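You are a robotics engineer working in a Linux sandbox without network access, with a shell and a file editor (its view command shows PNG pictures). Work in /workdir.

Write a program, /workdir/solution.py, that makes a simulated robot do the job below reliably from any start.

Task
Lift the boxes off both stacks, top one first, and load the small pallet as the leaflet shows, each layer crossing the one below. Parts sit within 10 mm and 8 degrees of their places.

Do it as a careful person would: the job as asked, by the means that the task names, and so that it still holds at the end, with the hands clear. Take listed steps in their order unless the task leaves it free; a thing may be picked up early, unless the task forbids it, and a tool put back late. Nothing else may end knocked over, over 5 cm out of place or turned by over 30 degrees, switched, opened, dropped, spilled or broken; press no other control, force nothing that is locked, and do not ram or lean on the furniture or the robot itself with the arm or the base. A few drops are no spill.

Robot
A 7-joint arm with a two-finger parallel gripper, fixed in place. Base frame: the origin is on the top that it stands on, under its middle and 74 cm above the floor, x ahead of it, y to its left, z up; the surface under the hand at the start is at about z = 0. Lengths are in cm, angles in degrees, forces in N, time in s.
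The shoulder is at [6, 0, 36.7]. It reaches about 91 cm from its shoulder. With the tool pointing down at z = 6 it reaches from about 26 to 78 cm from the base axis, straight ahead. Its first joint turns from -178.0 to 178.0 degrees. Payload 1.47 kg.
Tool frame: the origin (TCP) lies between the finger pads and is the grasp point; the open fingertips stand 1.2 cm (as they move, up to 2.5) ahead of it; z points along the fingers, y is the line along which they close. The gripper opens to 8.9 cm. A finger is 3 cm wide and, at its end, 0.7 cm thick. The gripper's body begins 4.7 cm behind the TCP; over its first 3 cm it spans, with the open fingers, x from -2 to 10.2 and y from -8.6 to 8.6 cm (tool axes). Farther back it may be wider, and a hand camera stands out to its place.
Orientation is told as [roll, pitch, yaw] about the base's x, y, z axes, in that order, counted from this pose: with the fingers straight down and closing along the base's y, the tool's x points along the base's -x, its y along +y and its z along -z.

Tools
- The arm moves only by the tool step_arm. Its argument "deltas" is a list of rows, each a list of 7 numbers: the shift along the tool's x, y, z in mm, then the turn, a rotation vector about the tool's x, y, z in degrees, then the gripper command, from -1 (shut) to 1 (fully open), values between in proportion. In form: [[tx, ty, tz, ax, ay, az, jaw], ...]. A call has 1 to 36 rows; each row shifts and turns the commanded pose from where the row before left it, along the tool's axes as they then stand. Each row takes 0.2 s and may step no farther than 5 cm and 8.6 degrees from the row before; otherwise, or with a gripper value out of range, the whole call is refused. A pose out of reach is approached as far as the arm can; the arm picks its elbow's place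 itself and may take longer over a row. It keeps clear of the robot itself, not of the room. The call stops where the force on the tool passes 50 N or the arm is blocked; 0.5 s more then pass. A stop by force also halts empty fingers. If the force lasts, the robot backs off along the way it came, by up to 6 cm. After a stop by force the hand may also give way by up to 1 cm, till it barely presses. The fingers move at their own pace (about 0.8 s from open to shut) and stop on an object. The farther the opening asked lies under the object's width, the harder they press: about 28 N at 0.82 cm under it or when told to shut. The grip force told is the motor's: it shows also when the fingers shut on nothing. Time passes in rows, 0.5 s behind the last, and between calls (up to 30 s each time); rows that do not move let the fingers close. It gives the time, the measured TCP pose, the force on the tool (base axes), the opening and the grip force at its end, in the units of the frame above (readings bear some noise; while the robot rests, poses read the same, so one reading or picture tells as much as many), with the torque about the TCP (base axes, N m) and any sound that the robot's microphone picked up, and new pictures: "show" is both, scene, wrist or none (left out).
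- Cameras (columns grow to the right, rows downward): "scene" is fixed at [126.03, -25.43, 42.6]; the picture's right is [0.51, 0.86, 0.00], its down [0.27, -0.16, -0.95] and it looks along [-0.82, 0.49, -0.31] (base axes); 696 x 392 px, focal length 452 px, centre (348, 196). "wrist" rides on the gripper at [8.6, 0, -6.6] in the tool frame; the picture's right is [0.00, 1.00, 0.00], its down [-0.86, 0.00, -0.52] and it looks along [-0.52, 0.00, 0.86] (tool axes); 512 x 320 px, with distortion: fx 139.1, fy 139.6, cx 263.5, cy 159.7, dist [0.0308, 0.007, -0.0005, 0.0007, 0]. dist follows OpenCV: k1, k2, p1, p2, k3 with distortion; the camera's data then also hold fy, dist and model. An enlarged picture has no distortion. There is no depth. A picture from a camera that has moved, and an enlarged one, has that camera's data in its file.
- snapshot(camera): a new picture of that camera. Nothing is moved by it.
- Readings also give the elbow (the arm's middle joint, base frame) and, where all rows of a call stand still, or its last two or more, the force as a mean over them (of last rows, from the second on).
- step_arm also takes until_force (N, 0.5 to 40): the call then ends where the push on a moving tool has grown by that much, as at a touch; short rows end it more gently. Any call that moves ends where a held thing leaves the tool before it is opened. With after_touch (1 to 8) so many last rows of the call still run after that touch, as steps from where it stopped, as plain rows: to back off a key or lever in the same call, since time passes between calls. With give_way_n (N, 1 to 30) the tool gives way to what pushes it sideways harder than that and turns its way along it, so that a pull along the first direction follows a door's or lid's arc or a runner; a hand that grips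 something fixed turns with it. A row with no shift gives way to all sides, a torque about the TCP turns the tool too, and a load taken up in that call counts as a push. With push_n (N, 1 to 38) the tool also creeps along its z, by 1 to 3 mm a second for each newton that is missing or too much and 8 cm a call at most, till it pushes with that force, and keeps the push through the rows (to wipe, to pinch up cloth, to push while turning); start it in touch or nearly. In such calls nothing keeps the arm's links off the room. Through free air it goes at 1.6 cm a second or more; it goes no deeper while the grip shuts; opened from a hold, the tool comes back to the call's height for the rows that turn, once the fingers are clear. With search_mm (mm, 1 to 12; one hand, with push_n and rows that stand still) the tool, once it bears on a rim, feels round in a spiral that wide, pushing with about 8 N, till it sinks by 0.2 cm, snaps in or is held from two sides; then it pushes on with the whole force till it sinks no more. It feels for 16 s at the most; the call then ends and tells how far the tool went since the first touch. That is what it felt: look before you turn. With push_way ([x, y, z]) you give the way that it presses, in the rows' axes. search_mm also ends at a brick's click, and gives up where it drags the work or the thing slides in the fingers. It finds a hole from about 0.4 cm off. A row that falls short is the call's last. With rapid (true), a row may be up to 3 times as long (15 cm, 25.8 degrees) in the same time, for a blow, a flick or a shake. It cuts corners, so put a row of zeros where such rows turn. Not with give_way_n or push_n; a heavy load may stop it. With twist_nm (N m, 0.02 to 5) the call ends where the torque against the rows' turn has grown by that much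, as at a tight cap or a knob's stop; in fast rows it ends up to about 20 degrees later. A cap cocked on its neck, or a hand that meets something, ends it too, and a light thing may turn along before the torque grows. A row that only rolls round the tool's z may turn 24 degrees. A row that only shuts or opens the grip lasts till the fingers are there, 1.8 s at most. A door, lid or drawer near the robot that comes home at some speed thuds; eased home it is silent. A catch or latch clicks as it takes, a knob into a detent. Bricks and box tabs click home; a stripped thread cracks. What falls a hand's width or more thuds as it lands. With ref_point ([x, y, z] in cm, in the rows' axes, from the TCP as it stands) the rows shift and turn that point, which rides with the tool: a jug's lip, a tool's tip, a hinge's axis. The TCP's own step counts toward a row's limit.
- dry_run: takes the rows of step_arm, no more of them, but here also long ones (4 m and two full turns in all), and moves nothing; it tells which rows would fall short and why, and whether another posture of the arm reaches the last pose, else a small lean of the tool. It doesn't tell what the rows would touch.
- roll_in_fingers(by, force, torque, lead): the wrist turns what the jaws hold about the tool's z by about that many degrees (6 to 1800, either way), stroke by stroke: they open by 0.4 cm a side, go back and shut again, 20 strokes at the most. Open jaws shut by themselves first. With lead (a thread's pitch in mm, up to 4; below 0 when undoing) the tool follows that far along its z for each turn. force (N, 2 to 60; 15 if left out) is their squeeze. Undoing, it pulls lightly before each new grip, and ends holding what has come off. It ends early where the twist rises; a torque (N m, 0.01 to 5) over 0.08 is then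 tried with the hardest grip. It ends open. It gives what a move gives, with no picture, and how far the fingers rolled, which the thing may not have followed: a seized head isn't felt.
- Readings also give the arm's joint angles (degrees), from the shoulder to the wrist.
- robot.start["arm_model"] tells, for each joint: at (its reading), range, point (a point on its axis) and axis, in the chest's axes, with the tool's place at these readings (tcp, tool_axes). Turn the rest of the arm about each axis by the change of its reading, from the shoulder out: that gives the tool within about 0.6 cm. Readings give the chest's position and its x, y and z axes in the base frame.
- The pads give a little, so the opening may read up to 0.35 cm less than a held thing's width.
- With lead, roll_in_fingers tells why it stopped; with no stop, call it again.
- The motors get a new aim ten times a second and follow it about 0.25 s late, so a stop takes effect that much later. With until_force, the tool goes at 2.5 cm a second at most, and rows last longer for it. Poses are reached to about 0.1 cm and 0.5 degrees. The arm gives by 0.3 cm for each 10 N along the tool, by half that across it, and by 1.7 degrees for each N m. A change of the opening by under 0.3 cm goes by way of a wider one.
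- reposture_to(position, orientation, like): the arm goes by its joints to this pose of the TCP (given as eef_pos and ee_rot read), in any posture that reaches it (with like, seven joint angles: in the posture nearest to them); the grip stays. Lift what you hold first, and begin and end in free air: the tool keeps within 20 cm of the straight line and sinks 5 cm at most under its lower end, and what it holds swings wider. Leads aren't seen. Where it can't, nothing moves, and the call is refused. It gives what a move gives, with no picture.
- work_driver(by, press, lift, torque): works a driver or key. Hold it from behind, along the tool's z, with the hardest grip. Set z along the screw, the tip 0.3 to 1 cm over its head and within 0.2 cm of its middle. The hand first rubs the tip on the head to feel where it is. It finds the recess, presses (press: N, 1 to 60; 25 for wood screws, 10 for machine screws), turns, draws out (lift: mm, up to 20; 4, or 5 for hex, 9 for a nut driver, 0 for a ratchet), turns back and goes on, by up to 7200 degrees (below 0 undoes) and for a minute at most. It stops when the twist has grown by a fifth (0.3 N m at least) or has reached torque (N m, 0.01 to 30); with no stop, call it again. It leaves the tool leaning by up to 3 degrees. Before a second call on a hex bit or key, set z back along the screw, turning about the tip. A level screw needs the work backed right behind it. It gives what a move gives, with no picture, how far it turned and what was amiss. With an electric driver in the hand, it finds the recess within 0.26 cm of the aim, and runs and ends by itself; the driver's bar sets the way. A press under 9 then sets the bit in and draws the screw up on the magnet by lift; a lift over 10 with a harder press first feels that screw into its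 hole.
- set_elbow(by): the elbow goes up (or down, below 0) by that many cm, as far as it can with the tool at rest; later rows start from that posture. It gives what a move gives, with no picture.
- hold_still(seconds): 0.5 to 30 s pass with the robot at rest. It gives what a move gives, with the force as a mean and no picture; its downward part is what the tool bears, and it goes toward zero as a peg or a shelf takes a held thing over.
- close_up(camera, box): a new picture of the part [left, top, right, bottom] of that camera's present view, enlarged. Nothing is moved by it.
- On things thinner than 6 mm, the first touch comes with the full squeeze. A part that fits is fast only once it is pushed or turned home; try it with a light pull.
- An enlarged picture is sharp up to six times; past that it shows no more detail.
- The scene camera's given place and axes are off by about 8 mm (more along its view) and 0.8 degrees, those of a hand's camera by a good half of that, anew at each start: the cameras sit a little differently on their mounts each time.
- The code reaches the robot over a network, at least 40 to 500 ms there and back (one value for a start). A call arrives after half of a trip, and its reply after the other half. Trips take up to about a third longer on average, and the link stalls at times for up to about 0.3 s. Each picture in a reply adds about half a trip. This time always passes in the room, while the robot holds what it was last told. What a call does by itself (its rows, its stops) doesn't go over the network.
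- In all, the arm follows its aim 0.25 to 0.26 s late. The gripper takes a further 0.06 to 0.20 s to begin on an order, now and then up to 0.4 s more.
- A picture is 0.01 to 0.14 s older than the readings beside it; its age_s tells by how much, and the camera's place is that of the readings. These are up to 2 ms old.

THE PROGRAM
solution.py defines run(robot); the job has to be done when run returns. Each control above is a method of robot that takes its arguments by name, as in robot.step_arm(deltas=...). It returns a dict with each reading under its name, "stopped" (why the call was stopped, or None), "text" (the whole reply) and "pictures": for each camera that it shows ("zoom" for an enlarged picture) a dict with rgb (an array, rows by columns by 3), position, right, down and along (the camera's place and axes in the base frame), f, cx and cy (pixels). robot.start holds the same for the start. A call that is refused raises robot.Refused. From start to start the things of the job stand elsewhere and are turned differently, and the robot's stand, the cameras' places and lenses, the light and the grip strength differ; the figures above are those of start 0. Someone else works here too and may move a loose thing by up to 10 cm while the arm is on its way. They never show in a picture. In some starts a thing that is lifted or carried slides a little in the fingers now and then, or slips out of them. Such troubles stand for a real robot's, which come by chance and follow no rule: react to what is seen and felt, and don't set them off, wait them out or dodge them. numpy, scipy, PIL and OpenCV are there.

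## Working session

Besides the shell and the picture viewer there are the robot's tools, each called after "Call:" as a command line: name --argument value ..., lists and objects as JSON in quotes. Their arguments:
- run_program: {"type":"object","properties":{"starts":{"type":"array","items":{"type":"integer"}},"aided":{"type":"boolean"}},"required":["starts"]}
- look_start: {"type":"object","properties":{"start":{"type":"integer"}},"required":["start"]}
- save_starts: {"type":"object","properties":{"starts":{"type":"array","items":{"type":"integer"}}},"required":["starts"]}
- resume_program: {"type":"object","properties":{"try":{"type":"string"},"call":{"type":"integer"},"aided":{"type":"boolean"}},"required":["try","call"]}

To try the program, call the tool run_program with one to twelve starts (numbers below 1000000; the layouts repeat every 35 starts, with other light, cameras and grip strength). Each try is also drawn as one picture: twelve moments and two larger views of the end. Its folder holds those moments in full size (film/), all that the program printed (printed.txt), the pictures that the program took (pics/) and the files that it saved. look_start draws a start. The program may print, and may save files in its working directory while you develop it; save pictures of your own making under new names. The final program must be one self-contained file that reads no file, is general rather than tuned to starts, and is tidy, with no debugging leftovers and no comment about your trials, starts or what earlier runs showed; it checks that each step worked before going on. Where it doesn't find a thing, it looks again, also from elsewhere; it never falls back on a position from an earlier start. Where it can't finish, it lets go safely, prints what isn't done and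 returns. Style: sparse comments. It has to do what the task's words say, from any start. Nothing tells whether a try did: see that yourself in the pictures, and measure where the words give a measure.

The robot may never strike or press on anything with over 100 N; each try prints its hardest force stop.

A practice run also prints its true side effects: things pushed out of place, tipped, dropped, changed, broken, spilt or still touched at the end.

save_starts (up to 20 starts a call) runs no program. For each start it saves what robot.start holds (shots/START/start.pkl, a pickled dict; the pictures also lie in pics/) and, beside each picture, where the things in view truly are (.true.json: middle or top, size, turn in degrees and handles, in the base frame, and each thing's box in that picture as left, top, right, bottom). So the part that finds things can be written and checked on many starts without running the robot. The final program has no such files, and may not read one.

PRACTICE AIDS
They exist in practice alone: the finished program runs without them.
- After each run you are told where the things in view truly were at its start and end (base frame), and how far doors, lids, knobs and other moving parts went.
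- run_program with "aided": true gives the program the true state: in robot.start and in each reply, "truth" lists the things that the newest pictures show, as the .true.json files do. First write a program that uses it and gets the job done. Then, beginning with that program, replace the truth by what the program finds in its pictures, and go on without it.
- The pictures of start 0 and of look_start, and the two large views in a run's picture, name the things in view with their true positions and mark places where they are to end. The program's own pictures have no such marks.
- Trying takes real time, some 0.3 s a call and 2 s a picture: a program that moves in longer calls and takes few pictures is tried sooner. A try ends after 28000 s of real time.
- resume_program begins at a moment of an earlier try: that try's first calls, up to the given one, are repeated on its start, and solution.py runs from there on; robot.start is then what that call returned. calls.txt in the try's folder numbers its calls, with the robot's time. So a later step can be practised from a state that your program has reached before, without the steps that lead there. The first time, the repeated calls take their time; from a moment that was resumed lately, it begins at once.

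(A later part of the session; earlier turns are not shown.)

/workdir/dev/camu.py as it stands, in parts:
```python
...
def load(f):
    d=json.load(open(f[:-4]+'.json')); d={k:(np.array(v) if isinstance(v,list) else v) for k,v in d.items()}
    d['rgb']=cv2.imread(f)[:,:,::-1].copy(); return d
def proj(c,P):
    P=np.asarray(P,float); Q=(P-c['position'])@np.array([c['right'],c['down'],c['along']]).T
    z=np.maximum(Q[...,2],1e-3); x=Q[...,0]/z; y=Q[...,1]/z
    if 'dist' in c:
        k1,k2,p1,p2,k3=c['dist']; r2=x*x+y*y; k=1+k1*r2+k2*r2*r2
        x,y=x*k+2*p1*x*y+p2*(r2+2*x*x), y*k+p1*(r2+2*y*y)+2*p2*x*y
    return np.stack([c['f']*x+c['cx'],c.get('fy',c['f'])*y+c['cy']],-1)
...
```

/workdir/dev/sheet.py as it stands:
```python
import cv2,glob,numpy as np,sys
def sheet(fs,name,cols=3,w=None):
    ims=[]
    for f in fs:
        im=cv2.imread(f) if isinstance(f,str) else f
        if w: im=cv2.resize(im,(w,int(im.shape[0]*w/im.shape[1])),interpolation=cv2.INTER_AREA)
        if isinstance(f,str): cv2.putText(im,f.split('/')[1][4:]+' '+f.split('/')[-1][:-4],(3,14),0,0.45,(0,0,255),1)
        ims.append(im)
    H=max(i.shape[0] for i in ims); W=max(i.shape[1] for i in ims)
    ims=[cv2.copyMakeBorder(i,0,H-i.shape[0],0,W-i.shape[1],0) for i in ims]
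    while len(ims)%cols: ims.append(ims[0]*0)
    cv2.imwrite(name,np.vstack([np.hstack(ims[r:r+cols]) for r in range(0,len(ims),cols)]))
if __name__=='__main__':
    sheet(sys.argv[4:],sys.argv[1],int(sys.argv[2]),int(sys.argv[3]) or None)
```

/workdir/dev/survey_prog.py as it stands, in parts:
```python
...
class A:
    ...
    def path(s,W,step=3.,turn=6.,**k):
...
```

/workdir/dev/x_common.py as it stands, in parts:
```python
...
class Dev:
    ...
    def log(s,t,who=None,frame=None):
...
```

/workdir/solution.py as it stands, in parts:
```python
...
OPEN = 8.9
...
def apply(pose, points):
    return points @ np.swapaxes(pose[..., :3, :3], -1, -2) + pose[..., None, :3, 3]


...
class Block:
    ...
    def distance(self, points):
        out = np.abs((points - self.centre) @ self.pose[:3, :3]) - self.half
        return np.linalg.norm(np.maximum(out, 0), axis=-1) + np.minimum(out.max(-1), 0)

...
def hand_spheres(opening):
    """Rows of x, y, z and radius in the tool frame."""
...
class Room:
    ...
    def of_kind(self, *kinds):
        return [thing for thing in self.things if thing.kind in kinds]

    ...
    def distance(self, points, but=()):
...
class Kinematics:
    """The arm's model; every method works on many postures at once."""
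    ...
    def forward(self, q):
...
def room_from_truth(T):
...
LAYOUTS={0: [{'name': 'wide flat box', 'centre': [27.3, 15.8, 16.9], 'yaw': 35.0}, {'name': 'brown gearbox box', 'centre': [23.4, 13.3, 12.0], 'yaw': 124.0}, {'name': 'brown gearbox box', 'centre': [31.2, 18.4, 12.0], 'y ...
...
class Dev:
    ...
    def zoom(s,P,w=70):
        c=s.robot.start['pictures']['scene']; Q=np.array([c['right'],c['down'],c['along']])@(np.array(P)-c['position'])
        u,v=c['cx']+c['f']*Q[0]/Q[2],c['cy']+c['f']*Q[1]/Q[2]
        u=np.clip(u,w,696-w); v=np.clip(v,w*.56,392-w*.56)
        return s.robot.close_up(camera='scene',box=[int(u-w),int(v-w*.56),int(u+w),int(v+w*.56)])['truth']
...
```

Call:
run_program --starts '[22]' --aided true

```text
start 22: the program ran to its end; ended at 373 s after 246 calls; force stops 0; side effects: none; picture: runs/015_start22/film.png
truly, at the start (base frame, cm): wide flat box middle [27.1, 19.7, 16.9], turned -35.0 degrees; brown gearbox box middle [30.9, 17.0, 12.0], turned 54.0 degrees; brown gearbox box middle [72.0, 9.5, 12.0], turned -107.0 degrees; brown gearbox box middle [86.1, 15.8, 12.0], turned -96.0 degrees; white coupling box middle [31.1, 17.2, 7.2], turned 55.0 degrees; white coupling box middle [72.0, 9.2, 7.2], turned -107.0 degrees; white coupling box middle [86.0, 15.9, 7.2], turned -97.0 degrees; green filter box middle [31.0, 16.8, 2.4], turned 53.0 degrees; green filter box middle [72.0, 9.2, 2.4], turned -107.0 degrees; green filter box middle [86.1, 16.1, 2.4], turned -95.0 degrees; small pallet middle [52.0, 12.0, 1.6], turned 0.0 degrees
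truly, at the end (base frame, cm): wide flat box middle [52.0, 12.2, 5.6], turned -90.0 degrees; brown gearbox box middle [55.0, 5.2, 10.4], turned 0.0 degrees; brown gearbox box middle [49.0, 18.9, 10.4], turned 0.0 degrees; brown gearbox box middle [45.2, 8.9, 10.4], turned -90.0 degrees; brown gearbox box middle [58.9, 15.2, 10.4], turned -90.0 degrees; white coupling box middle [55.1, 19.0, 15.2], turned 0.0 degrees; white coupling box middle [49.1, 5.1, 15.2], turned 0.0 degrees; white coupling box middle [58.8, 8.8, 15.2], turned -91.0 degrees; white coupling box middle [45.2, 15.2, 15.2], turned -90.0 degrees; green filter box middle [55.2, 5.2, 20.0], turned 0.0 degrees; green filter box middle [48.8, 18.9, 20.0], turned 0.0 degrees; green filter box middle [45.3, 8.8, 20.0], turned -90.0 degrees; green filter box middle [58.8, 15.2, 20.0], turned -90.0 degrees; small pallet middle [52.0, 11.8, 1.6], turned 0.0 degrees
```

```bash
cd /workdir; cat > dev/short.py <<'E'
import sys,re
for l in open(sys.argv[1]):
    l=re.sub(r'\[[^\]]*\] \[[^\]]*\] q \[[^\]]*\] ','',l.rstrip()); l=re.sub(r'(gearbox|coupling|filter|flat) box','',l); l=re.sub(r' +',' ',l)
    print(('' if l.startswith(' ') else '\n')+l[:130],end='')
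E
python3 dev/short.py runs/015_start22/log.txt
```

```text
{'side': 2, 'skew': 0, 'roll': 90, 'dest': 1, 'tilt': 24, 'depth': np.float64(1.5999999999999992), 'gap': np.float64(2.40102203871
travel 6.4 F [1.2, 0.7, 0.6] T [0.05, -0.03, 0.02] o 8.9 0.1
pre 9.0 F [0.2, 0.3, 0.5] T [0.0, 0.0, 0.0] o 8.9 0.1
in 11.6 F [-0.1, -0.9, 0.4] T [-0.01, -0.02, 0.01] o 8.9 0.1
shut 13.6 F [-0.5, -0.1, 1.2] T [-0.03, -0.06, -0.02] o 4.93 27.0 wide [0. 0. 0.] 0.0 tilt 0 [14.3, 19.4]
lift 16.6 F [0.2, 0.7, -3.0] T [-0.2, -0.22, -0.03] o 4.93 27.3 wide [ 0.06 -0.08 1.5 ] 0.0 tilt 0 [15.8, 20.9]
over 21.2 F [-0.1, 0.4, -1.6] T [-0.27, 0.0, 0.01] o 4.93 27.1 wide [ 1.6 0. 15.55] 1.0 tilt 24 [15.0, 27.4]
land 26.2 F [-0.1, 0.5, -3.1] T [-0.23, -0.01, -0.03] o 4.93 27.1 stopped in row 12: the force on the tool wide [ 1.8 -0.1 3.65] 0.0 tilt 24 [3.1, 15.4]
open 28.5 F [-0.2, -0.2, -2.1] T [0.01, 0.01, 0.02] o 8.87 0.2 wide [ 2.1 -0.1 3.55] 0.0 tilt 23 [3.1, 15.2]
low 32.0 F [-1.0, -0.4, 2.4] T [-0.08, 0.07, -0.03] o 8.8 0.1 wide [ 0.7 -0.1 0.65] 0.0 tilt 4 [3.1, 9.5]
out 34.1 F [-0.5, 0.1, -0.7] T [0.01, 0.04, 0.01] o 8.8 0.1 wide [ 0.2 0. -0.05] 0.0 tilt 0 [3.1, 8.1]
up 36.1 F [-0.2, -0.2, 0.6] T [0.0, -0.02, 0.02] o 8.92 0.0
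== brown [86.1 15.8 12. ] (1.8, 180, 30, 19) ease 3.8 spare 0.5
shut 45.3 F [1.5, -0.2, 2.1] T [0.04, 0.12, 0.0] o 6.52 26.3
lift 48.8 F [0.2, 0.1, -3.6] T [-0.08, 0.02, -0.03] o 5.9 27.1 brown [-0.06 0.03 -0.08] -0.1 tilt 11 [17.4, 23.2]
over 51.5 F [0.2, -0.2, -3.1] T [-0.13, 0.04, 0.02] o 5.9 26.9 brown [-0.04 0.02 -0.19] 0.1 tilt 2 [19.3, 24.3]
down 59.4 F [0.8, 0.1, -2.8] T [0.0, 0.02, 0.0] o 5.9 26.7 stopped in row 6: the force on the tool
left 62.5 F [0.7, 0.4, -1.2] T [-0.01, -0.02, 0.0] o 7.96 0.0 brown [-0.15 0.05 -0.05] 0.0 tilt 0 [8.1, 12.9]
== brown [72. 9.5 12. ] (0, 0, 0, 0) ease 6.6 spare 5.8
shut 72.9 F [-0.6, -1.0, 0.1] T [0.0, -0.03, 0.0] o 5.61 28.3
lift 75.9 F [-0.3, 0.7, -4.0] T [-0.04, 0.01, 0.0] o 5.61 27.7 brown [ 0.01 -0.04 -0.08] 0.0 tilt 0 [17.3, 22.2]
over 78.7 F [-0.3, -0.4, -3.6] T [-0.02, 0.0, 0.02] o 5.61 28.1 brown [ 0.07 0.04 -0.01] 0.1 tilt 0 [17.3, 22.1]
down 86.5 F [-0.4, 0.4, -2.7] T [0.06, -0.01, -0.04] o 5.61 27.7 stopped in row 6: the force on the tool
left 89.4 F [-0.2, -0.1, 0.6] T [0.01, 0.0, 0.01] o 7.95 0.1 brown [ 0.05 -0.05 -0.05] 0.0 tilt 0 [8.1, 12.9]
== brown [30.9 17. 12. ] (1.8, 180, 0, 0) ease 3.2 spare 40.6
shut 99.7 F [-0.8, -0.3, -0.1] T [0.01, 0.01, 0.0] o 5.6 27.9
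lift 102.8 F [-0.2, 0.2, -4.2] T [0.06, 0.01, 0.01] o 5.6 27.5 brown [ 0.09 -0.03 -0.06] 0.1 tilt 0 [18.7, 23.5]
over 105.7 F [-0.9, -0.8, -3.5] T [0.01, -0.03, 0.01] o 5.6 28.1 brown [ 0.05 -0.01 -0.11] -0.1 tilt 0 [18.6, 23.4]
down 113.5 F [0.2, 0.8, -2.8] T [-0.02, -0.09, -0.01] o 5.6 27.2 stopped in row 6: the force on the tool
left 116.5 F [0.1, -0.1, -0.2] T [0.0, -0.04, -0.01] o 7.96 0.1 brown [ 0.05 0.15 -0.05] 0.0 tilt 0 [8.1, 12.9]
== brown [23.4 22.5 12. ] (-3, 180, 15, 0) ease 3.0 spare 39.7
shut 125.1 F [0.3, -0.3, 0.5] T [0.01, 0.0, -0.03] o 5.59 27.5
lift 128.1 F [-0.1, 0.9, -3.8] T [-0.07, 0.08, -0.02] o 5.59 27.9 brown [-0.02 -0.02 -0.05] -0.0 tilt 0 [17.1, 22.0]
over 131.4 F [0.4, 0.0, -3.3] T [0.0, 0.1, 0.02] o 5.59 27.6 brown [-0.14 -0.05 -0.07] -0.0 tilt 0 [17.3, 22.1]
down 138.2 F [0.5, 0.9, -2.2] T [0.0, 0.08, 0.02] o 5.59 27.5 stopped in row 6: the force on the tool
left 141.2 F [-0.5, -0.5, -0.7] T [-0.01, -0.02, 0.0] o 7.95 0.0 brown [-0.05 -0.05 -0.05] 0.0 tilt 0 [8.1, 12.9]
== white [86. 15.9 7.2] (0, 0, 0, 26) ease 2.9 spare 0.3
shut 151.1 F [0.4, 0.5, 2.2] T [0.01, 0.06, 0.02] o 6.73 26.8
lift 155.4 F [-0.7, 0.5, -2.1] T [-0.02, 0.03, 0.04] o 6.19 27.6 white [-0.09 -0.07 0.04] 0.0 tilt 8 [16.4, 22.0]
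over 158.8 F [-0.3, 0.4, -2.2] T [0.02, -0.01, 0.02] o 6.19 27.6 white [-0.14 -0.03 -0.02] 0.2 tilt 1 [18.4, 23.3]
down 166.3 F [0.0, 0.1, -2.1] T [0.02, -0.02, 0.0] o 6.19 27.8 stopped in row 7: the force on the tool
left 169.3 F [0.0, 0.3, -0.1] T [-0.01, -0.01, -0.02] o 7.97 0.1 white [-0.15 -0.05 -0.05] 0.0 tilt 0 [12.9, 17.7]
== white [72. 9.2 7.2] (0, 0, 0, 0) ease 5.4 spare 5.7
shut 180.2 F [-0.3, -0.5, 0.7] T [-0.02, 0.0, -0.01] o 5.63 27.6
lift 183.6 F [0.3, 0.2, -2.1] T [0.0, -0.03, 0.0] o 5.63 28.0 white [ 0.05 -0.04 0.09] -0.8 tilt 1 [17.3, 22.2]
over 185.7 F [0.0, -0.6, -2.3] T [-0.02, 0.0, 0.01] o 5.59 27.8 white [ 0.07 -0. 0.01] -0.1 tilt 1 [17.5, 22.4]
down 193.4 F [-0.5, -0.2, -1.8] T [-0.01, 0.02, -0.02] o 5.59 27.8 stopped in row 7: the force on the tool
left 196.3 F [0.9, 0.4, -0.2] T [-0.04, 0.02, 0.02] o 7.96 0.0 white [ 0.15 0.05 -0.15] -1.0 tilt 0 [12.8, 17.6]
== white [31.1 17.2 7.2] (1.8, 180, 0, 0) ease 3.3 spare 40.1
shut 208.3 F [0.7, -0.5, 1.3] T [0.0, -0.03, -0.04] o 5.62 27.7
lift 212.1 F [-0.8, 0.6, -2.7] T [0.04, 0.0, 0.0] o 5.62 27.7 white [-0.02 -0.05 -0.15] -0.1 tilt 0 [22.1, 26.9]
over 214.8 F [-0.4, -0.9, -2.6] T [0.0, -0.07, -0.02] o 5.62 27.7 white [-0.02 0.01 -0.08] 0.0 tilt 0 [22.0, 26.9]
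down 222.7 F [-0.8, -0.2, -1.5] T [0.01, -0.03, -0.03] o 5.62 27.2 stopped in row 7: the force on the tool
left 225.7 F [-0.3, 0.4, 0.4] T [0.0, -0.02, 0.0] o 7.97 0.1 white [ 0.15 -0.15 -0.15] 0.0 tilt 0 [12.8, 17.6] MOVED white [23.25 22.4 7.2 ] [23.4 22.7 7.2] 54.0 55.0
== white [23.4 22.7 7.2] (-3, 180, 15, 0) ease 3.0 spare 39.6
shut 235.0 F [0.3, 0.4, -0.2] T [-0.01, 0.0, -0.02] o 5.59 28.2
lift 238.8 F [0.1, -0.5, -2.6] T [0.0, 0.01, -0.02] o 5.59 28.4 white [-0.08 0.01 -0.11] 0.1 tilt 0 [22.2, 27.0]
over 241.7 F [0.7, 0.2, -1.8] T [-0.02, 0.1, -0.01] o 5.59 27.7 white [-0.02 -0.01 -0.08] 0.1 tilt 0 [22.2, 27.0]
down 249.6 F [0.4, 0.8, -2.9] T [0.01, 0.03, 0.0] o 5.59 27.4 stopped in row 7: the force on the tool
left 252.6 F [0.0, 0.4, -0.6] T [0.0, 0.0, 0.0] o 7.98 0.0 white [-0.05 0.25 -0.15] 0.0 tilt 0 [12.8, 17.6]
== green [86.1 16.1 2.4] (0, 0, 0, 29) ease 2.6 spare 0.3
shut 264.8 F [0.6, 0.7, 3.8] T [-0.02, 0.04, -0.03] o 6.69 27.6
lift 269.4 F [0.6, -0.8, -1.7] T [-0.01, -0.01, -0.02] o 6.38 25.5 green [-0.02 0.01 -0.05] 0.1 tilt 7 [21.3, 26.7]
over 272.1 F [-0.1, -0.7, -1.1] T [0.01, 0.02, 0.0] o 6.38 26.0 green [-0.1 -0.01 -0.04] 0.3 tilt 0 [23.4, 28.2]
down 278.5 F [0.2, 0.4, 0.3] T [0.02, 0.08, 0.03] o 6.32 25.5 stopped in row 7: the force on the tool
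left 281.7 F [0.5, 0.3, 0.0] T [-0.03, -0.01, 0.01] o 7.97 0.1 green [-0.15 0.05 -0.15] 0.0 tilt 0 [17.6, 22.4]
== green [72. 9.2 2.4] (0, 0, 0, 0) ease 2.3 spare 5.3
shut 293.7 F [0.4, -0.3, 0.7] T [-0.07, 0.03, 0.02] o 5.63 28.1
lift 298.3 F [-0.1, -0.5, -0.4] T [0.03, 0.0, -0.03] o 5.63 27.3 green [ 0.01 -0.04 0.07] -0.1 tilt 0 [27.4, 32.2]
over 301.2 F [0.2, -0.3, -1.0] T [-0.01, -0.02, 0.01] o 5.63 27.6 green [ 0.03 -0.04 0.02] 0.1 tilt 0 [27.0, 31.9]
down 308.2 F [-0.4, -0.1, 0.0] T [0.03, 0.03, -0.05] o 5.63 27.6 stopped in row 7: the force on the tool
left 311.2 F [-0.6, -0.8, 0.1] T [0.01, -0.02, 0.01] o 8.02 0.1 green [ 0.15 0.05 -0.15] 0.0 tilt 0 [17.6, 22.4]
== green [31. 16.8 2.4] (1.8, 180, 0, 0) ease 3.2 spare 39.3
shut 324.0 F [-0.7, 0.3, -0.2] T [0.1, -0.06, 0.01] o 5.61 28.2
lift 328.6 F [0.2, 0.6, -0.6] T [0.02, 0.01, 0.01] o 5.61 27.9 green [ 0.05 0.02 -0.08] 0.1 tilt 0 [27.0, 31.8]
over 331.3 F [-0.5, 0.0, -2.0] T [0.0, -0.04, -0.05] o 5.61 27.9 green [-0. 0.02 -0.03] 0.1 tilt 0 [27.1, 31.9]
down 339.4 F [-1.9, -0.1, 1.6] T [-0.05, 0.06, 0.01] o 5.61 27.6 stopped in row 7: the force on the tool
left 342.4 F [-0.9, -0.3, 0.3] T [-0.01, 0.01, -0.05] o 7.99 0.1 green [-0.15 0.15 -0.15] 0.0 tilt 0 [17.6, 22.4]
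== green [23.3 22.5 2.4] (-3, 180, 15, 0) ease 3.0 spare 38.9
shut 353.4 F [0.5, 0.4, 1.5] T [-0.03, 0.03, -0.01] o 5.59 27.8
lift 357.9 F [0.7, 0.2, -0.2] T [-0.01, 0.02, -0.02] o 5.59 27.8 green [ 0.08 -0.02 0.01] 0.0 tilt 0 [26.9, 31.8]
over 361.1 F [0.4, 0.0, -0.7] T [0.03, 0.03, 0.03] o 5.59 27.8 green [ 0.05 0.03 -0.09] -0.2 tilt 0 [27.0, 31.9]
down 368.0 F [-0.3, 0.4, 1.0] T [-0.02, -0.02, 0.02] o 5.59 27.7 stopped in row 7: the force on the tool
left 371.1 F [0.4, 0.3, -0.4] T [0.01, 0.04, 0.0] o 8.02 0.0 green [ 0.15 -0.05 -0.15] 0.0 tilt 0 [17.6, 22.4]
```

Call:
run_program --starts '[101,102,103,105,106,107,108,109]' --aided true

```text
start 101: the program ran to its end; ended at 267 s after 173 calls; force stops 0; side effects: none; picture: runs/016_start101/film.png
truly, at the start (base frame, cm): wide flat box middle [30.9, 6.4, 16.9], turned 89.0 degrees; brown gearbox box middle [31.1, 11.1, 12.0], turned 177.0 degrees; brown gearbox box middle [30.3, 51.6, 12.0], turned -18.0 degrees; brown gearbox box middle [25.2, 66.8, 12.0], turned -51.0 degrees; white coupling box middle [30.8, 11.1, 7.2], turned 179.0 degrees; white coupling box middle [30.6, 51.7, 7.2], turned -19.0 degrees; white coupling box middle [25.1, 66.9, 7.2], turned -52.0 degrees; green filter box middle [31.2, 11.3, 2.4], turned 177.0 degrees; green filter box middle [30.6, 51.6, 2.4], turned -18.0 degrees; green filter box middle [25.0, 67.1, 2.4], turned -50.0 degrees; small pallet middle [28.0, 32.0, 1.6], turned 90.0 degrees
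truly, at the end (base frame, cm): wide flat box middle [27.4, 32.1, 5.6], turned 90.0 degrees; brown gearbox box middle [34.8, 35.1, 10.4], turned -90.0 degrees; brown gearbox box middle [30.9, 25.3, 10.4], turned -180.0 degrees; brown gearbox box middle [24.9, 38.8, 10.4], turned 0.0 degrees; brown gearbox box middle [21.2, 28.9, 10.4], turned -90.0 degrees; white coupling box middle [21.3, 35.0, 15.2], turned -90.0 degrees; white coupling box middle [25.0, 25.2, 15.2], turned 179.0 degrees; white coupling box middle [31.1, 38.8, 15.2], turned 0.0 degrees; white coupling box middle [34.8, 29.0, 15.2], turned -90.0 degrees; green filter box middle [31.2, 11.2, 2.4], turned 177.0 degrees; green filter box middle [30.6, 51.6, 2.4], turned -18.0 degrees; green filter box middle [25.0, 67.1, 2.4], turned -50.0 degrees; small pallet middle [28.0, 32.0, 1.6], turned 90.0 degrees; pallet load leaflet middle [-7.1, 46.0, 13.3], turned 101.0 degrees
a move ended short (stopped in row 9: the held thing left the tool; the commanded pose is now the measured one)

start 102: the program ran to its end; ended at 40 s after 20 calls; force stops 0; side effects: rs brown2 on the floor; picture: runs/016_start102/film.png
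truly, at the start (base frame, cm): wide flat box middle [30.2, 6.9, 16.9], turned 13.0 degrees; brown gearbox box middle [25.6, 6.0, 12.0], turned 102.0 degrees; brown gearbox box middle [34.7, 7.9, 12.0], turned 101.0 degrees; brown gearbox box middle [59.8, -14.6, 12.0], turned -20.0 degrees; brown gearbox box middle [82.1, 9.5, 12.0], turned -60.0 degrees; white coupling box middle [25.5, 6.1, 7.2], turned 102.0 degrees; white coupling box middle [34.7, 8.1, 7.2], turned 102.0 degrees; white coupling box middle [60.1, -14.6, 7.2], turned -21.0 degrees; white coupling box middle [82.0, 9.6, 7.2], turned -60.0 degrees; green filter box middle [25.5, 6.0, 2.4], turned 101.0 degrees; green filter box middle [34.9, 7.8, 2.4], turned 101.0 degrees; green filter box middle [60.1, -14.6, 2.4], turned -20.0 degrees; green filter box middle [81.9, 9.8, 2.4], turned -59.0 degrees; small pallet middle [52.0, 2.0, 1.6], turned 0.0 degrees
truly, at the end (base frame, cm): wide flat box middle [51.9, 2.3, 5.6], turned 0.0 degrees; brown gearbox box middle [25.6, 6.0, 12.0], turned 102.0 degrees; brown gearbox box middle [34.7, 7.9, 12.0], turned 101.0 degrees; brown gearbox box middle [60.1, -19.4, 11.5], turned -18.0 degrees; brown gearbox box middle [82.1, 9.5, 12.0], turned -60.0 degrees; white coupling box middle [25.5, 6.1, 7.2], turned 102.0 degrees; white coupling box middle [34.7, 8.1, 7.2], turned 102.0 degrees; white coupling box middle [60.5, -16.3, 7.7], turned -19.0 degrees; white coupling box middle [82.0, 9.6, 7.2], turned -60.0 degrees; green filter box middle [25.5, 6.0, 2.4], turned 101.0 degrees; green filter box middle [34.9, 7.8, 2.4], turned 101.0 degrees; green filter box middle [61.0, -14.3, 3.3], turned -18.0 degrees; small pallet middle [52.0, 2.0, 1.6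], turned 0.0 degrees
a move ended short (out of reach)

start 103: the program ran to its end; ended at 81 s after 45 calls; force stops 0; side effects: none; picture: runs/016_start103/film.png
truly, at the start (base frame, cm): wide flat box middle [31.7, -3.8, 16.9], turned -77.0 degrees; brown gearbox box middle [32.7, -8.4, 12.0], turned 11.0 degrees; brown gearbox box middle [60.2, -39.6, 12.0], turned -144.0 degrees; brown gearbox box middle [69.0, -52.9, 12.0], turned -10.0 degrees; white coupling box middle [32.9, -8.4, 7.2], turned 13.0 degrees; white coupling box middle [60.0, -39.9, 7.2], turned -145.0 degrees; white coupling box middle [68.9, -52.9, 7.2], turned -11.0 degrees; green filter box middle [32.5, -8.6, 2.4], turned 11.0 degrees; green filter box middle [60.0, -39.8, 2.4], turned -144.0 degrees; green filter box middle [68.7, -52.8, 2.4], turned -9.0 degrees
truly, at the end (base frame, cm): wide flat box middle [45.4, -28.2, 5.6], turned -135.0 degrees; brown gearbox box middle [30.7, 0.8, 12.0], turned 13.0 degrees; brown gearbox box middle [32.7, -8.4, 12.0], turned 11.0 degrees; brown gearbox box middle [59.8, -39.4, 12.0], turned -145.0 degrees; brown gearbox box middle [42.7, -35.3, 10.5], turned -45.0 degrees; white coupling box middle [32.9, -8.4, 7.2], turned 13.0 degrees; white coupling box middle [60.2, -39.9, 7.2], turned -145.0 degrees; white coupling box middle [68.9, -52.9, 7.2], turned -11.0 degrees; green filter box middle [30.7, 0.9, 2.4], turned 12.0 degrees; green filter box middle [32.5, -8.6, 2.4], turned 11.0 degrees; green filter box middle [60.1, -39.8, 2.4], turned -144.0 degrees; green filter box middle [68.7, -52.8, 2.4], turned -9.0 degrees; small pallet middle [45.2, -28.4, 1.6], turned -45.0 degrees; pallet load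 leaflet middle [83.9, -20.5, 13.3], turned -51.0 degrees
a move ended short (stopped in row 4: the held thing left the tool; the commanded pose is now the measured one)

start 105: the program ran to its end; ended at 404 s after 244 calls; force stops 0; side effects: none; picture: runs/016_start105/film.png
truly, at the start (base frame, cm): wide flat box middle [27.3, 15.8, 16.9], turned 35.0 degrees; brown gearbox box middle [23.4, 13.3, 12.0], turned 124.0 degrees; brown gearbox box middle [31.2, 18.4, 12.0], turned 123.0 degrees; brown gearbox box middle [68.8, 12.8, 12.0], turned -101.0 degrees; brown gearbox box middle [82.6, 10.6, 12.0], turned -98.0 degrees; white coupling box middle [23.2, 13.3, 7.2], turned 124.0 degrees; white coupling box middle [31.1, 18.6, 7.2], turned 124.0 degrees; white coupling box middle [68.9, 12.5, 7.2], turned -101.0 degrees; white coupling box middle [82.6, 10.8, 7.2], turned -99.0 degrees; green filter box middle [23.3, 13.2, 2.4], turned 123.0 degrees; green filter box middle [31.4, 18.4, 2.4], turned 123.0 degrees; green filter box middle [68.8, 12.5, 2.4], turned -100.0 degrees; green filter box middle [82.7, 11.0, 2.4], turned -97.0 degrees
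truly, at the end (base frame, cm): wide flat box middle [52.0, 12.2, 5.6], turned 0.0 degrees; brown gearbox box middle [55.2, 5.4, 10.4], turned -179.0 degrees; brown gearbox box middle [48.9, 18.7, 10.4], turned -180.0 degrees; brown gearbox box middle [45.2, 9.1, 10.4], turned -90.0 degrees; brown gearbox box middle [58.8, 15.2, 10.4], turned -89.0 degrees; white coupling box middle [49.1, 5.2, 15.2], turned 0.0 degrees; white coupling box middle [55.0, 18.7, 15.2], turned 180.0 degrees; white coupling box middle [58.8, 8.9, 15.2], turned -90.0 degrees; white coupling box middle [45.2, 15.1, 15.2], turned -90.0 degrees; green filter box middle [55.2, 5.3, 20.0], turned 0.0 degrees; green filter box middle [49.1, 18.9, 20.0], turned 180.0 degrees; green filter box middle [45.2, 9.0, 20.0], turned -90.0 degrees; green filter box middle [58.8, 15.0, 20.0], turned -90.0 degrees; small pallet middle [52.0, 11.9, 1.6], turned 0.0 degrees

start 106: the program ran to its end; ended at 367 s after 228 calls; force stops 0; side effects: none; picture: runs/016_start106/film.png
truly, at the start (base frame, cm): wide flat box middle [7.4, -38.3, 16.9], turned -3.0 degrees; brown gearbox box middle [12.1, -38.6, 12.0], turned 85.0 degrees; brown gearbox box middle [56.1, -22.4, 12.0], turned -43.0 degrees; brown gearbox box middle [53.5, -40.5, 12.0], turned -61.0 degrees; white coupling box middle [2.7, -37.7, 7.2], turned 86.0 degrees; white coupling box middle [12.1, -38.4, 7.2], turned 86.0 degrees; white coupling box middle [56.4, -22.5, 7.2], turned -43.0 degrees; white coupling box middle [53.3, -40.4, 7.2], turned -62.0 degrees; green filter box middle [2.7, -37.9, 2.4], turned 85.0 degrees; green filter box middle [12.2, -38.8, 2.4], turned 85.0 degrees; green filter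 box middle [56.3, -22.6, 2.4], turned -43.0 degrees; green filter box middle [53.3, -40.2, 2.4], turned -60.0 degrees; small pallet middle [32.0, -28.0, 1.6], turned 0.0 degrees; pallet load leaflet middle [53.1, 3.2, 13.3], turned 4.0 degrees
truly, at the end (base frame, cm): wide flat box middle [31.6, -27.3, 5.6], turned 90.0 degrees; brown gearbox box middle [35.0, -34.7, 10.4], turned 180.0 degrees; brown gearbox box middle [25.3, -31.1, 10.4], turned 90.0 degrees; brown gearbox box middle [38.8, -25.0, 10.4], turned -90.0 degrees; brown gearbox box middle [29.0, -21.3, 10.4], turned 0.0 degrees; white coupling box middle [29.0, -34.8, 15.2], turned 180.0 degrees; white coupling box middle [25.3, -25.0, 15.2], turned 90.0 degrees; white coupling box middle [35.0, -21.3, 15.2], turned 0.0 degrees; white coupling box middle [38.8, -31.1, 15.2], turned -90.0 degrees; green filter box middle [35.1, -34.7, 20.0], turned 180.0 degrees; green filter box middle [25.2, -31.0, 20.0], turned 90.0 degrees; green filter box middle [29.0, -21.3, 20.0], turned 0.0 degrees; green filter box middle [38.8, -24.9, 20.0], turned -90.0 degrees; small pallet middle [32.0, -28.0, 1.6], turned 0.0 degrees

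start 107: the program ran to its end; ended at 376 s after 231 calls; force stops 0; side effects: none; picture: runs/016_start107/film.png
truly, at the start (base frame, cm): wide flat box middle [74.8, -15.8, 16.9], turned 178.0 degrees; brown gearbox box middle [79.5, -16.1, 12.0], turned -93.0 degrees; brown gearbox box middle [70.1, -15.6, 12.0], turned -94.0 degrees; brown gearbox box middle [32.0, -17.9, 12.0], turned 83.0 degrees; brown gearbox box middle [28.9, 0.4, 12.0], turned -7.0 degrees; white coupling box middle [79.5, -16.3, 7.2], turned -93.0 degrees; white coupling box middle [70.1, -15.8, 7.2], turned -93.0 degrees; white coupling box middle [31.9, -17.6, 7.2], turned 83.0 degrees; white coupling box middle [28.7, 0.3, 7.2], turned -7.0 degrees; green filter box middle [79.5, -16.1, 2.4], turned -94.0 degrees; green filter box middle [70.0, -15.4, 2.4], turned -95.0 degrees; green filter box middle [31.9, -17.6, 2.4], turned 83.0 degrees; green filter box middle [28.5, 0.4, 2.4], turned -6.0 degrees; pallet load leaflet middle [30.6, -48.0, 13.3], turned 173.0 degrees; small pallet middle [48.0, -12.0, 1.6], turned -180.0 degrees
truly, at the end (base frame, cm): wide flat box middle [48.0, -12.3, 5.6], turned 180.0 degrees; brown gearbox box middle [54.8, -9.0, 10.4], turned -90.0 degrees; brown gearbox box middle [51.0, -18.7, 10.4], turned 180.0 degrees; brown gearbox box middle [41.2, -15.1, 10.4], turned 90.0 degrees; brown gearbox box middle [45.0, -5.2, 10.4], turned 0.0 degrees; white coupling box middle [41.2, -9.0, 15.2], turned -90.0 degrees; white coupling box middle [45.0, -18.7, 15.2], turned 180.0 degrees; white coupling box middle [54.9, -15.0, 15.2], turned 90.0 degrees; white coupling box middle [51.0, -5.2, 15.2], turned 180.0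 degrees; green filter box middle [54.8, -9.1, 20.0], turned -90.0 degrees; green filter box middle [51.1, -18.8, 20.0], turned -180.0 degrees; green filter box middle [41.2, -15.0, 20.0], turned 90.0 degrees; green filter box middle [45.0, -5.2, 20.0], turned 0.0 degrees; small pallet middle [48.0, -12.0, 1.6], turned -180.0 degrees

start 108: the program ran to its end; ended at 475 s after 242 calls; force stops 0; side effects: none; picture: runs/016_start108/film.png
truly, at the start (base frame, cm): wide flat box middle [5.7, -30.8, 16.9], turned 17.0 degrees; brown gearbox box middle [1.2, -32.0, 12.0], turned 106.0 degrees; brown gearbox box middle [10.1, -29.5, 12.0], turned 105.0 degrees; brown gearbox box middle [52.1, -29.4, 12.0], turned -35.0 degrees; brown gearbox box middle [68.0, -23.6, 12.0], turned 97.0 degrees; white coupling box middle [1.0, -31.9, 7.2], turned 106.0 degrees; white coupling box middle [10.1, -29.3, 7.2], turned 106.0 degrees; white coupling box middle [52.4, -29.5, 7.2], turned -35.0 degrees; white coupling box middle [68.1, -23.7, 7.2], turned 96.0 degrees; green filter box middle [1.1, -32.0, 2.4], turned 105.0 degrees; green filter box middle [10.4, -29.6, 2.4], turned 105.0 degrees; green filter box middle [52.3, -29.5, 2.4], turned -35.0 degrees; green filter box middle [68.0, -24.0, 2.4], turned 98.0 degrees; small pallet middle [32.0, -28.0, 1.6], turned 0.0 degrees
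truly, at the end (base frame, cm): wide flat box middle [32.0, -27.5, 5.6], turned 90.0 degrees; brown gearbox box middle [28.9, -21.2, 10.4], turned 180.0 degrees; brown gearbox box middle [35.0, -34.8, 10.4], turned 180.0 degrees; brown gearbox box middle [25.3, -31.0, 10.4], turned -90.0 degrees; white coupling box middle [25.3, -25.0, 15.2], turned 90.0 degrees; white coupling box middle [28.9, -34.8, 15.2], turned -180.0 degrees; white coupling box middle [39.0, -31.0, 15.2], turned 90.0 degrees; green filter box middle [28.8, -21.2, 20.0], turned -180.0 degrees; green filter box middle [35.1, -34.7, 20.0], turned -180.0 degrees; green filter box middle [25.2, -31.1, 20.0], turned -89.0 degrees; green filter box middle [38.8, -24.9, 20.0], turned 89.0 degrees; small pallet middle [32.0, -28.2, 1.6], turned 0.0 degrees; pallet load leaflet middle [45.9, -1.6, 13.3], turned 9.0 degrees

start 109: the program ran to its end; ended at 82 s after 46 calls; force stops 0; side effects: none; picture: runs/016_start109/film.png
truly, at the start (base frame, cm): wide flat box middle [27.9, -23.1, 16.9], turned 67.0 degrees; brown gearbox box middle [25.9, -27.3, 12.0], turned 156.0 degrees; brown gearbox box middle [29.8, -18.8, 12.0], turned 155.0 degrees; brown gearbox box middle [54.7, 23.5, 12.0], turned -178.0 degrees; brown gearbox box middle [68.2, 33.7, 12.0], turned 116.0 degrees; white coupling box middle [25.7, -27.3, 7.2], turned 156.0 degrees; white coupling box middle [29.6, -18.7, 7.2], turned 156.0 degrees; white coupling box middle [54.5, 23.4, 7.2], turned -178.0 degrees; white coupling box middle [68.3, 33.6, 7.2], turned 115.0 degrees; green filter box middle [25.9, -27.4, 2.4], turned 155.0 degrees; green filter box middle [30.0, -18.7, 2.4], turned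 155.0 degrees; green filter box middle [54.4, 23.5, 2.4], turned -178.0 degrees; green filter box middle [68.3, 33.3, 2.4], turned 117.0 degrees
truly, at the end (base frame, cm): wide flat box middle [41.8, 3.5, 5.6], turned 135.0 degrees; brown gearbox box middle [25.9, -27.3, 12.0], turned 156.0 degrees; brown gearbox box middle [29.8, -18.8, 12.0], turned 155.0 degrees; brown gearbox box middle [54.8, 23.5, 12.0], turned -175.0 degrees; brown gearbox box middle [44.9, 9.8, 10.5], turned 135.0 degrees; white coupling box middle [25.7, -27.3, 7.2], turned 156.0 degrees; white coupling box middle [29.6, -18.7, 7.2], turned 156.0 degrees; white coupling box middle [54.4, 23.3, 7.2], turned -177.0 degrees; white coupling box middle [68.3, 33.6, 7.2], turned 115.0 degrees; green filter box middle [25.9, -27.4, 2.4], turned 155.0 degrees; green filter box middle [30.0, -18.7, 2.4], turned 155.0 degrees; green filter box middle [54.4, 23.4, 2.4], turned -177.0 degrees; green filter box middle [68.3, 33.3, 2.4], turned 117.0 degrees; pallet load leaflet middle [37.0, 37.6, 13.3], turned 55.0 degrees; small pallet middle [42.4, 2.8, 1.6], turned 45.0 degrees
a move ended short (stopped in row 4: the held thing left the tool; the commanded pose is now the measured one)
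```

```bash
cd /workdir; for s in 101 102 103 109; do echo; echo "#### $s"; python3 dev/short.py runs/016_start$s/log.txt | tail -7; done; echo; echo; grep -h MOVED runs/016_*/log.txt | cut -c1-120 | head -20; python3 - <<'E'
import re,glob
for f in sorted(glob.glob('/workdir/runs/016_*/log.txt')):
    prev=''
    for l in open(f):
        m=re.match(r'\s+(\w+) \w+ box \[\s*(\S+)\s+(\S+)\s+(\S+)\s*\] (\S+) tilt (\d+)',l)
        if m and m[1]!='wide':
            v=[float(x) for x in m.groups()[1:5]]
            if max(map(abs,v[:3]))>.33 or abs(v[3])>2: print(f[18:26],prev[:12],l.strip())
        else: prev=l
E
```

```text
#### 101
over 240.2 F [0.0, 0.3, -1.2] T [0.0, -0.02, 0.02] o 5.59 21.8 white [-0.06 -0.01 -0.02] 0.0 tilt 0 [22.2, 27.0]
down 247.2 F [0.3, 0.8, -2.3] T [-0.06, -0.01, 0.0] o 5.59 21.2 stopped in row 7: the force on the tool
left 250.1 F [-0.6, 0.4, 0.0] T [0.01, -0.01, -0.01] o 7.98 0.1 white [ 0.05 0.05 -0.15] 0.0 tilt 0 [12.8, 17.6]
== green [30.6 51.6 2.4] (0, 180, 0, 0) ease 4.5 spare 14.6
shut 263.1 F [0.3, -1.1, 0.9] T [0.03, 0.09, 0.01] o 5.62 21.8
TROUBLE a move ended short (stopped in row 9: the held thing left the tool; the commanded pose is now the measured one)
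trouble 267.0 F [0.0, 0.6, 3.3] T [-0.1, 0.04, 0.04] o 0.0 17.9 stopped in row 9: the held thing left th
#### 102
lift 18.9 F [0.8, -0.2, -3.3] T [-0.3, -0.02, 0.02] o 4.9 27.5 wide [0. 0. 1.5] 0.0 tilt 0 [15.8, 20.9]
over 24.2 F [-0.2, 0.8, -3.8] T [-0.24, 0.04, 0.0] o 4.9 28.0 wide [ 2. 0.1 15.45] 0.0 tilt 24 [15.0, 27.3]
land 30.0 F [-0.5, -0.4, -0.9] T [-0.02, -0.02, 0.02] o 4.9 27.1 stopped in row 12: the force on the tool wide [1.9 0.1 3.55] 0.0 tilt 24 [3.1, 15.3]
open 32.9 F [-1.1, -1.4, -1.3] T [-0.03, 0.05, 0.0] o 8.86 0.2 wide [2.1 0.1 3.45] 0.0 tilt 23 [3.1, 15.2]
low 35.8 F [0.7, -0.2, -1.0] T [-0.06, 0.03, -0.02] o 8.86 0.8 stopped in row 8: the force on the tool wide [1.4 0.1 2.45] 0.0 tilt 16 [3.1, 13.0]
TROUBLE a move ended short (out of reach)
trouble 39.5 F [-7.0, -10.4, 31.5] T [-2.53, -0.57, -0.83] o 8.83 0.0
#### 103
over 55.3 F [0.7, 0.0, -3.8] T [0.03, 0.13, -0.01] o 5.6 21.2 brown [ 0. -0.27 0.07] -0.2 tilt 0 [18.9, 23.8]
down 63.1 F [0.1, 1.1, -2.6] T [-0.01, -0.05, 0.01] o 5.6 21.1 stopped in row 7: the force on the tool
left 66.4 F [0.2, 0.2, -0.1] T [0.02, -0.03, -0.01] o 7.96 0.1 brown [ 0.06 -0.04 -0.05] 0.0 tilt 0 [8.1, 12.9]
== brown [ 60.2 -39.6 12. ] (0, 0, 0, 0) ease 6.8 spare 5.3
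shut 77.3 F [0.0, -0.3, 0.9] T [0.01, -0.02, 0.04] o 5.59 20.9
TROUBLE a move ended short (stopped in row 4: the held thing left the tool; the commanded pose is now the measured one)
trouble 81.4 F [-0.8, -0.4, -0.1] T [0.01, -0.01, -0.02] o 0.0 16.5 stopped in row 4: the held thing left th
#### 109
over 56.8 F [0.0, 0.1, -4.9] T [-0.03, 0.0, 0.0] o 5.58 27.8 brown [0.16 0.01 0.03] 0.2 tilt 0 [18.7, 23.5]
down 63.8 F [0.2, 1.3, -3.0] T [0.06, 0.0, 0.0] o 5.58 28.1 stopped in row 5: the force on the tool
left 66.8 F [0.8, -0.1, 0.1] T [0.01, -0.01, -0.02] o 7.95 0.1 brown [ 0.13 0.03 -0.05] 0.0 tilt 0 [8.1, 12.9]
== brown [54.7 23.5 12. ] (0, 0, 0, 0) ease 4.1 spare 18.4
shut 78.0 F [0.3, 0.1, 0.4] T [-0.04, 0.02, 0.01] o 5.59 27.6
TROUBLE a move ended short (stopped in row 4: the held thing left the tool; the commanded pose is now the measured one)
trouble 82.0 F [-0.2, -0.1, 0.2] T [-0.01, 0.01, 0.04] o 0.02 21.3 stopped in row 4: the held thing left th

start105 lift 136.2 [ brown gearbox box [-0.15  0.    0.62] -0.0 tilt 7 [17.4, 22.9]
start105 over 139.4 [ brown gearbox box [-0.09  0.04  0.59] 0.1 tilt 1 [18.2, 23.1]
start105 lift 289.1 [ green filter box [-0.02  0.03  0.54] -0.0 tilt 13 [21.3, 27.2]
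start105 over 291.9 [ green filter box [-0.03  0.03  0.54] -0.1 tilt 0 [22.7, 27.6]
start105 lift 321.4 [ green filter box [-0.03 -0.01  0.42] 0.1 tilt 13 [25.9, 31.9]
start105 over 324.0 [ green filter box [-0.03  0.01  0.48] 0.1 tilt 0 [27.7, 32.5]
start105 lift 385.4 [ green filter box [0.11 0.01 0.82] 0.0 tilt 8 [27.1, 32.6]
start105 over 390.3 [ green filter box [0.1  0.03 0.77] -0.0 tilt 1 [27.9, 32.7]
start107 lift 47.6 [7 brown gearbox box [0.03 0.03 0.46] -0.1 tilt 7 [18.6, 24.0]
start107 over 50.2 [5 brown gearbox box [-0.02  0.02  0.52] -0.1 tilt 0 [19.4, 24.3]
start107 lift 152.4 [ white coupling box [ 0.1  -0.01  0.63] 0.1 tilt 7 [17.1, 22.6]
start107 over 155.8 [ white coupling box [0.03 0.05 0.6 ] -0.0 tilt 0 [18.2, 23.0]
start107 lift 272.5 [ green filter box [0.14 0.   0.57] 0.2 tilt 7 [22.0, 27.4]
start107 over 275.1 [ green filter box [ 0.11 -0.02  0.63] 0.2 tilt 0 [22.8, 27.7]
start107 lift 361.7 [ green filter box [0.02 0.02 0.47] -0.2 tilt 13 [25.9, 31.9]
start107 over 364.1 [ green filter box [0.05 0.02 0.35] 0.0 tilt 1 [27.4, 32.3]
```

View /workdir/runs/016_start102/film.png

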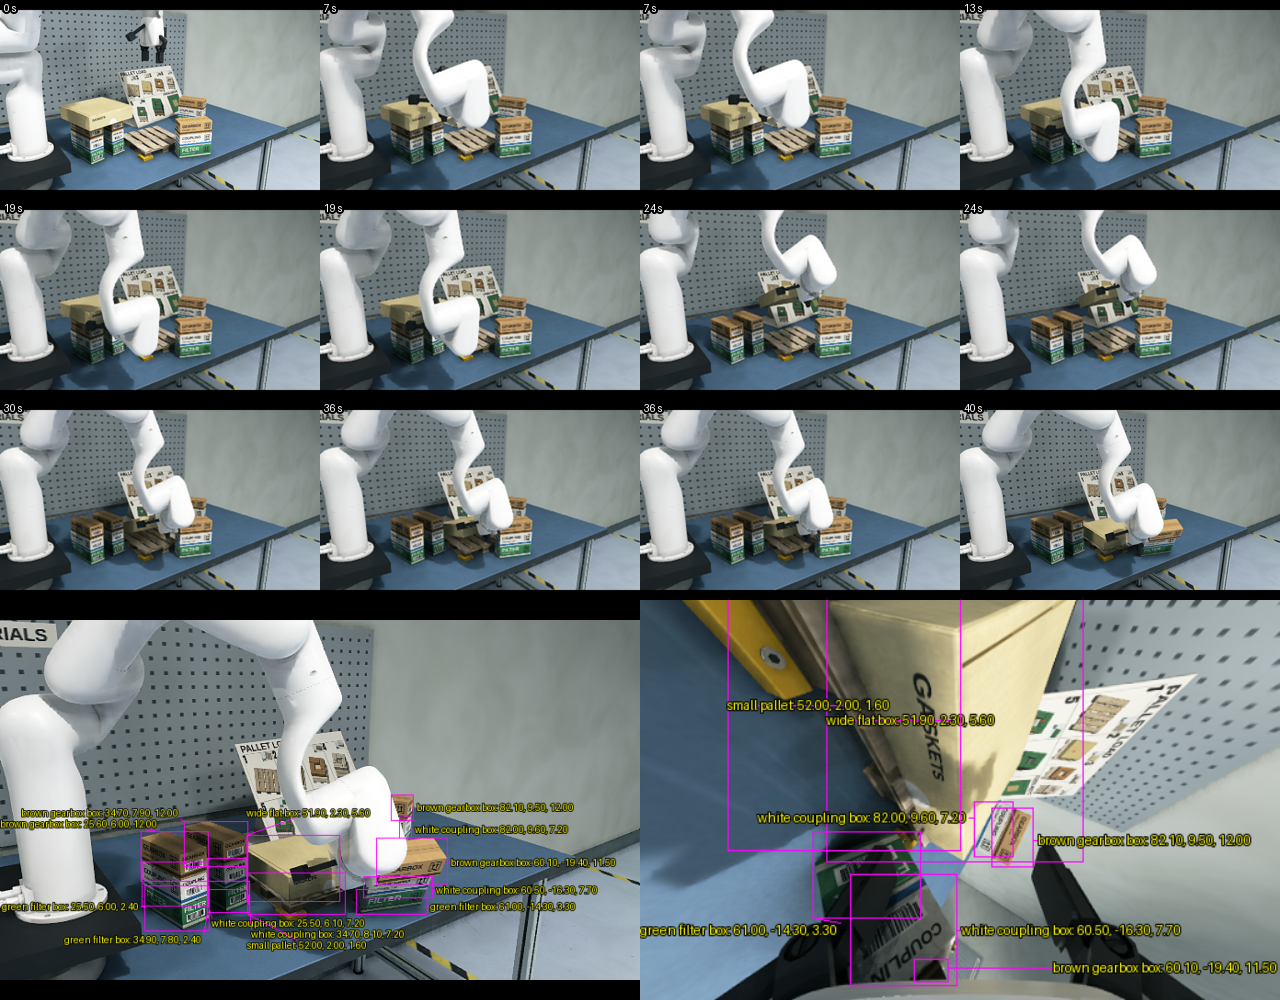

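```bash
cd /workdir; grep -E '^(low|trouble|open)' runs/016_start102/log.txt | cut -c1-150; cat > tmp/ov.py <<'E'
import pickle,sys,glob
sys.path.insert(0,'dev'); from camu import *
exec(open('/workdir/solution.py').read())
out=[]
Z=sorted(glob.glob('runs/016_start102/pics/*zoom.png'))
log=[l for l in open('runs/016_start102/log.txt') if l.split()[0] in('shut','lift','over','land','open','low')]
import re
st=pickle.load(open('shots/32/start.pkl','rb')); K=Kinematics(st); room=room_from_truth(LAYOUTS[32])
for f,l in list(zip(Z,log))[2:]:
    q=eval(re.search(r'q (\[[^\]]*\])',l)[1]); c=load(f); im=cv2.imread(f)
    T,P,A=K.forward(np.array([q],float)); P,A,T=P[0],A[0],T[0]
    def circ(p,r,col):
        u=proj(c,p); z=(p-c['position'])@c['along']; cv2.circle(im,tuple(u.astype(int)),int(c['f']*r/z),col,1)
    for b in (0,7,14): circ(P[4]-A[4]*b,4.8,(0,0,255)); circ(P[4]-A[4]*b-A[5]*4.5,4,(0,255,0))
    H=hand_spheres(OPEN)
    for x in H[32:]: circ(apply(T,x[None,:3])[0],x[3],(0,255,255))
    out.append(im)
    d=room.distance(apply(T,H[32:,:3]),room.of_kind('wide'))-H[32:,3]; print(l[:5],d.round(1))
import sheet; sheet.sheet(out,'tmp/s.png',2)
E
python3 tmp/ov.py
```

```text
open 32.9 [51.6, -3.19, 14.37] [67.4, -8.0, -18.3] q [-37, 33, 7, 124, 70, 70, 106] F [-1.1, -1.4, -1.3] T [-0.03, 0.05, 0.0] o 8.86 0.2  
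low 35.8 [51.58, -4.1, 12.05] [67.3, -8.0, -18.3] q [-37, 37, 6, 122, 70, 70, 104] F [0.7, -0.2, -1.0] T [-0.06, 0.03, -0.02] o 8.86 0.8 stopped in ro
trouble 39.5 [51.98, -10.36, 10.16] [62.7, -12.1, -20.2] q [-39, 40, 3, 117, 68, 68, 101] F [-7.0, -10.4, 31.5] T [-2.53, -0.57, -0.83] o 8.83 0.0  
over  [ 9.1 25.4 28.5 23.8 26.7 24.3 26.8 26.  27.1 28.8 30.3]
land  [ 2.4  3.   4.6  1.3  2.8  7.9  9.8  3.3  6.1 16.5 18. ]
open  [ 2.5  3.6  5.7  1.8  3.9  6.8 10.2  3.6  6.1 18.1 19.6]
low 3 [ 2.5  3.   4.3  1.2  2.5  7.3  9.8  2.6  5.3 15.8 17.3]
```

View /workdir/tmp/s.png

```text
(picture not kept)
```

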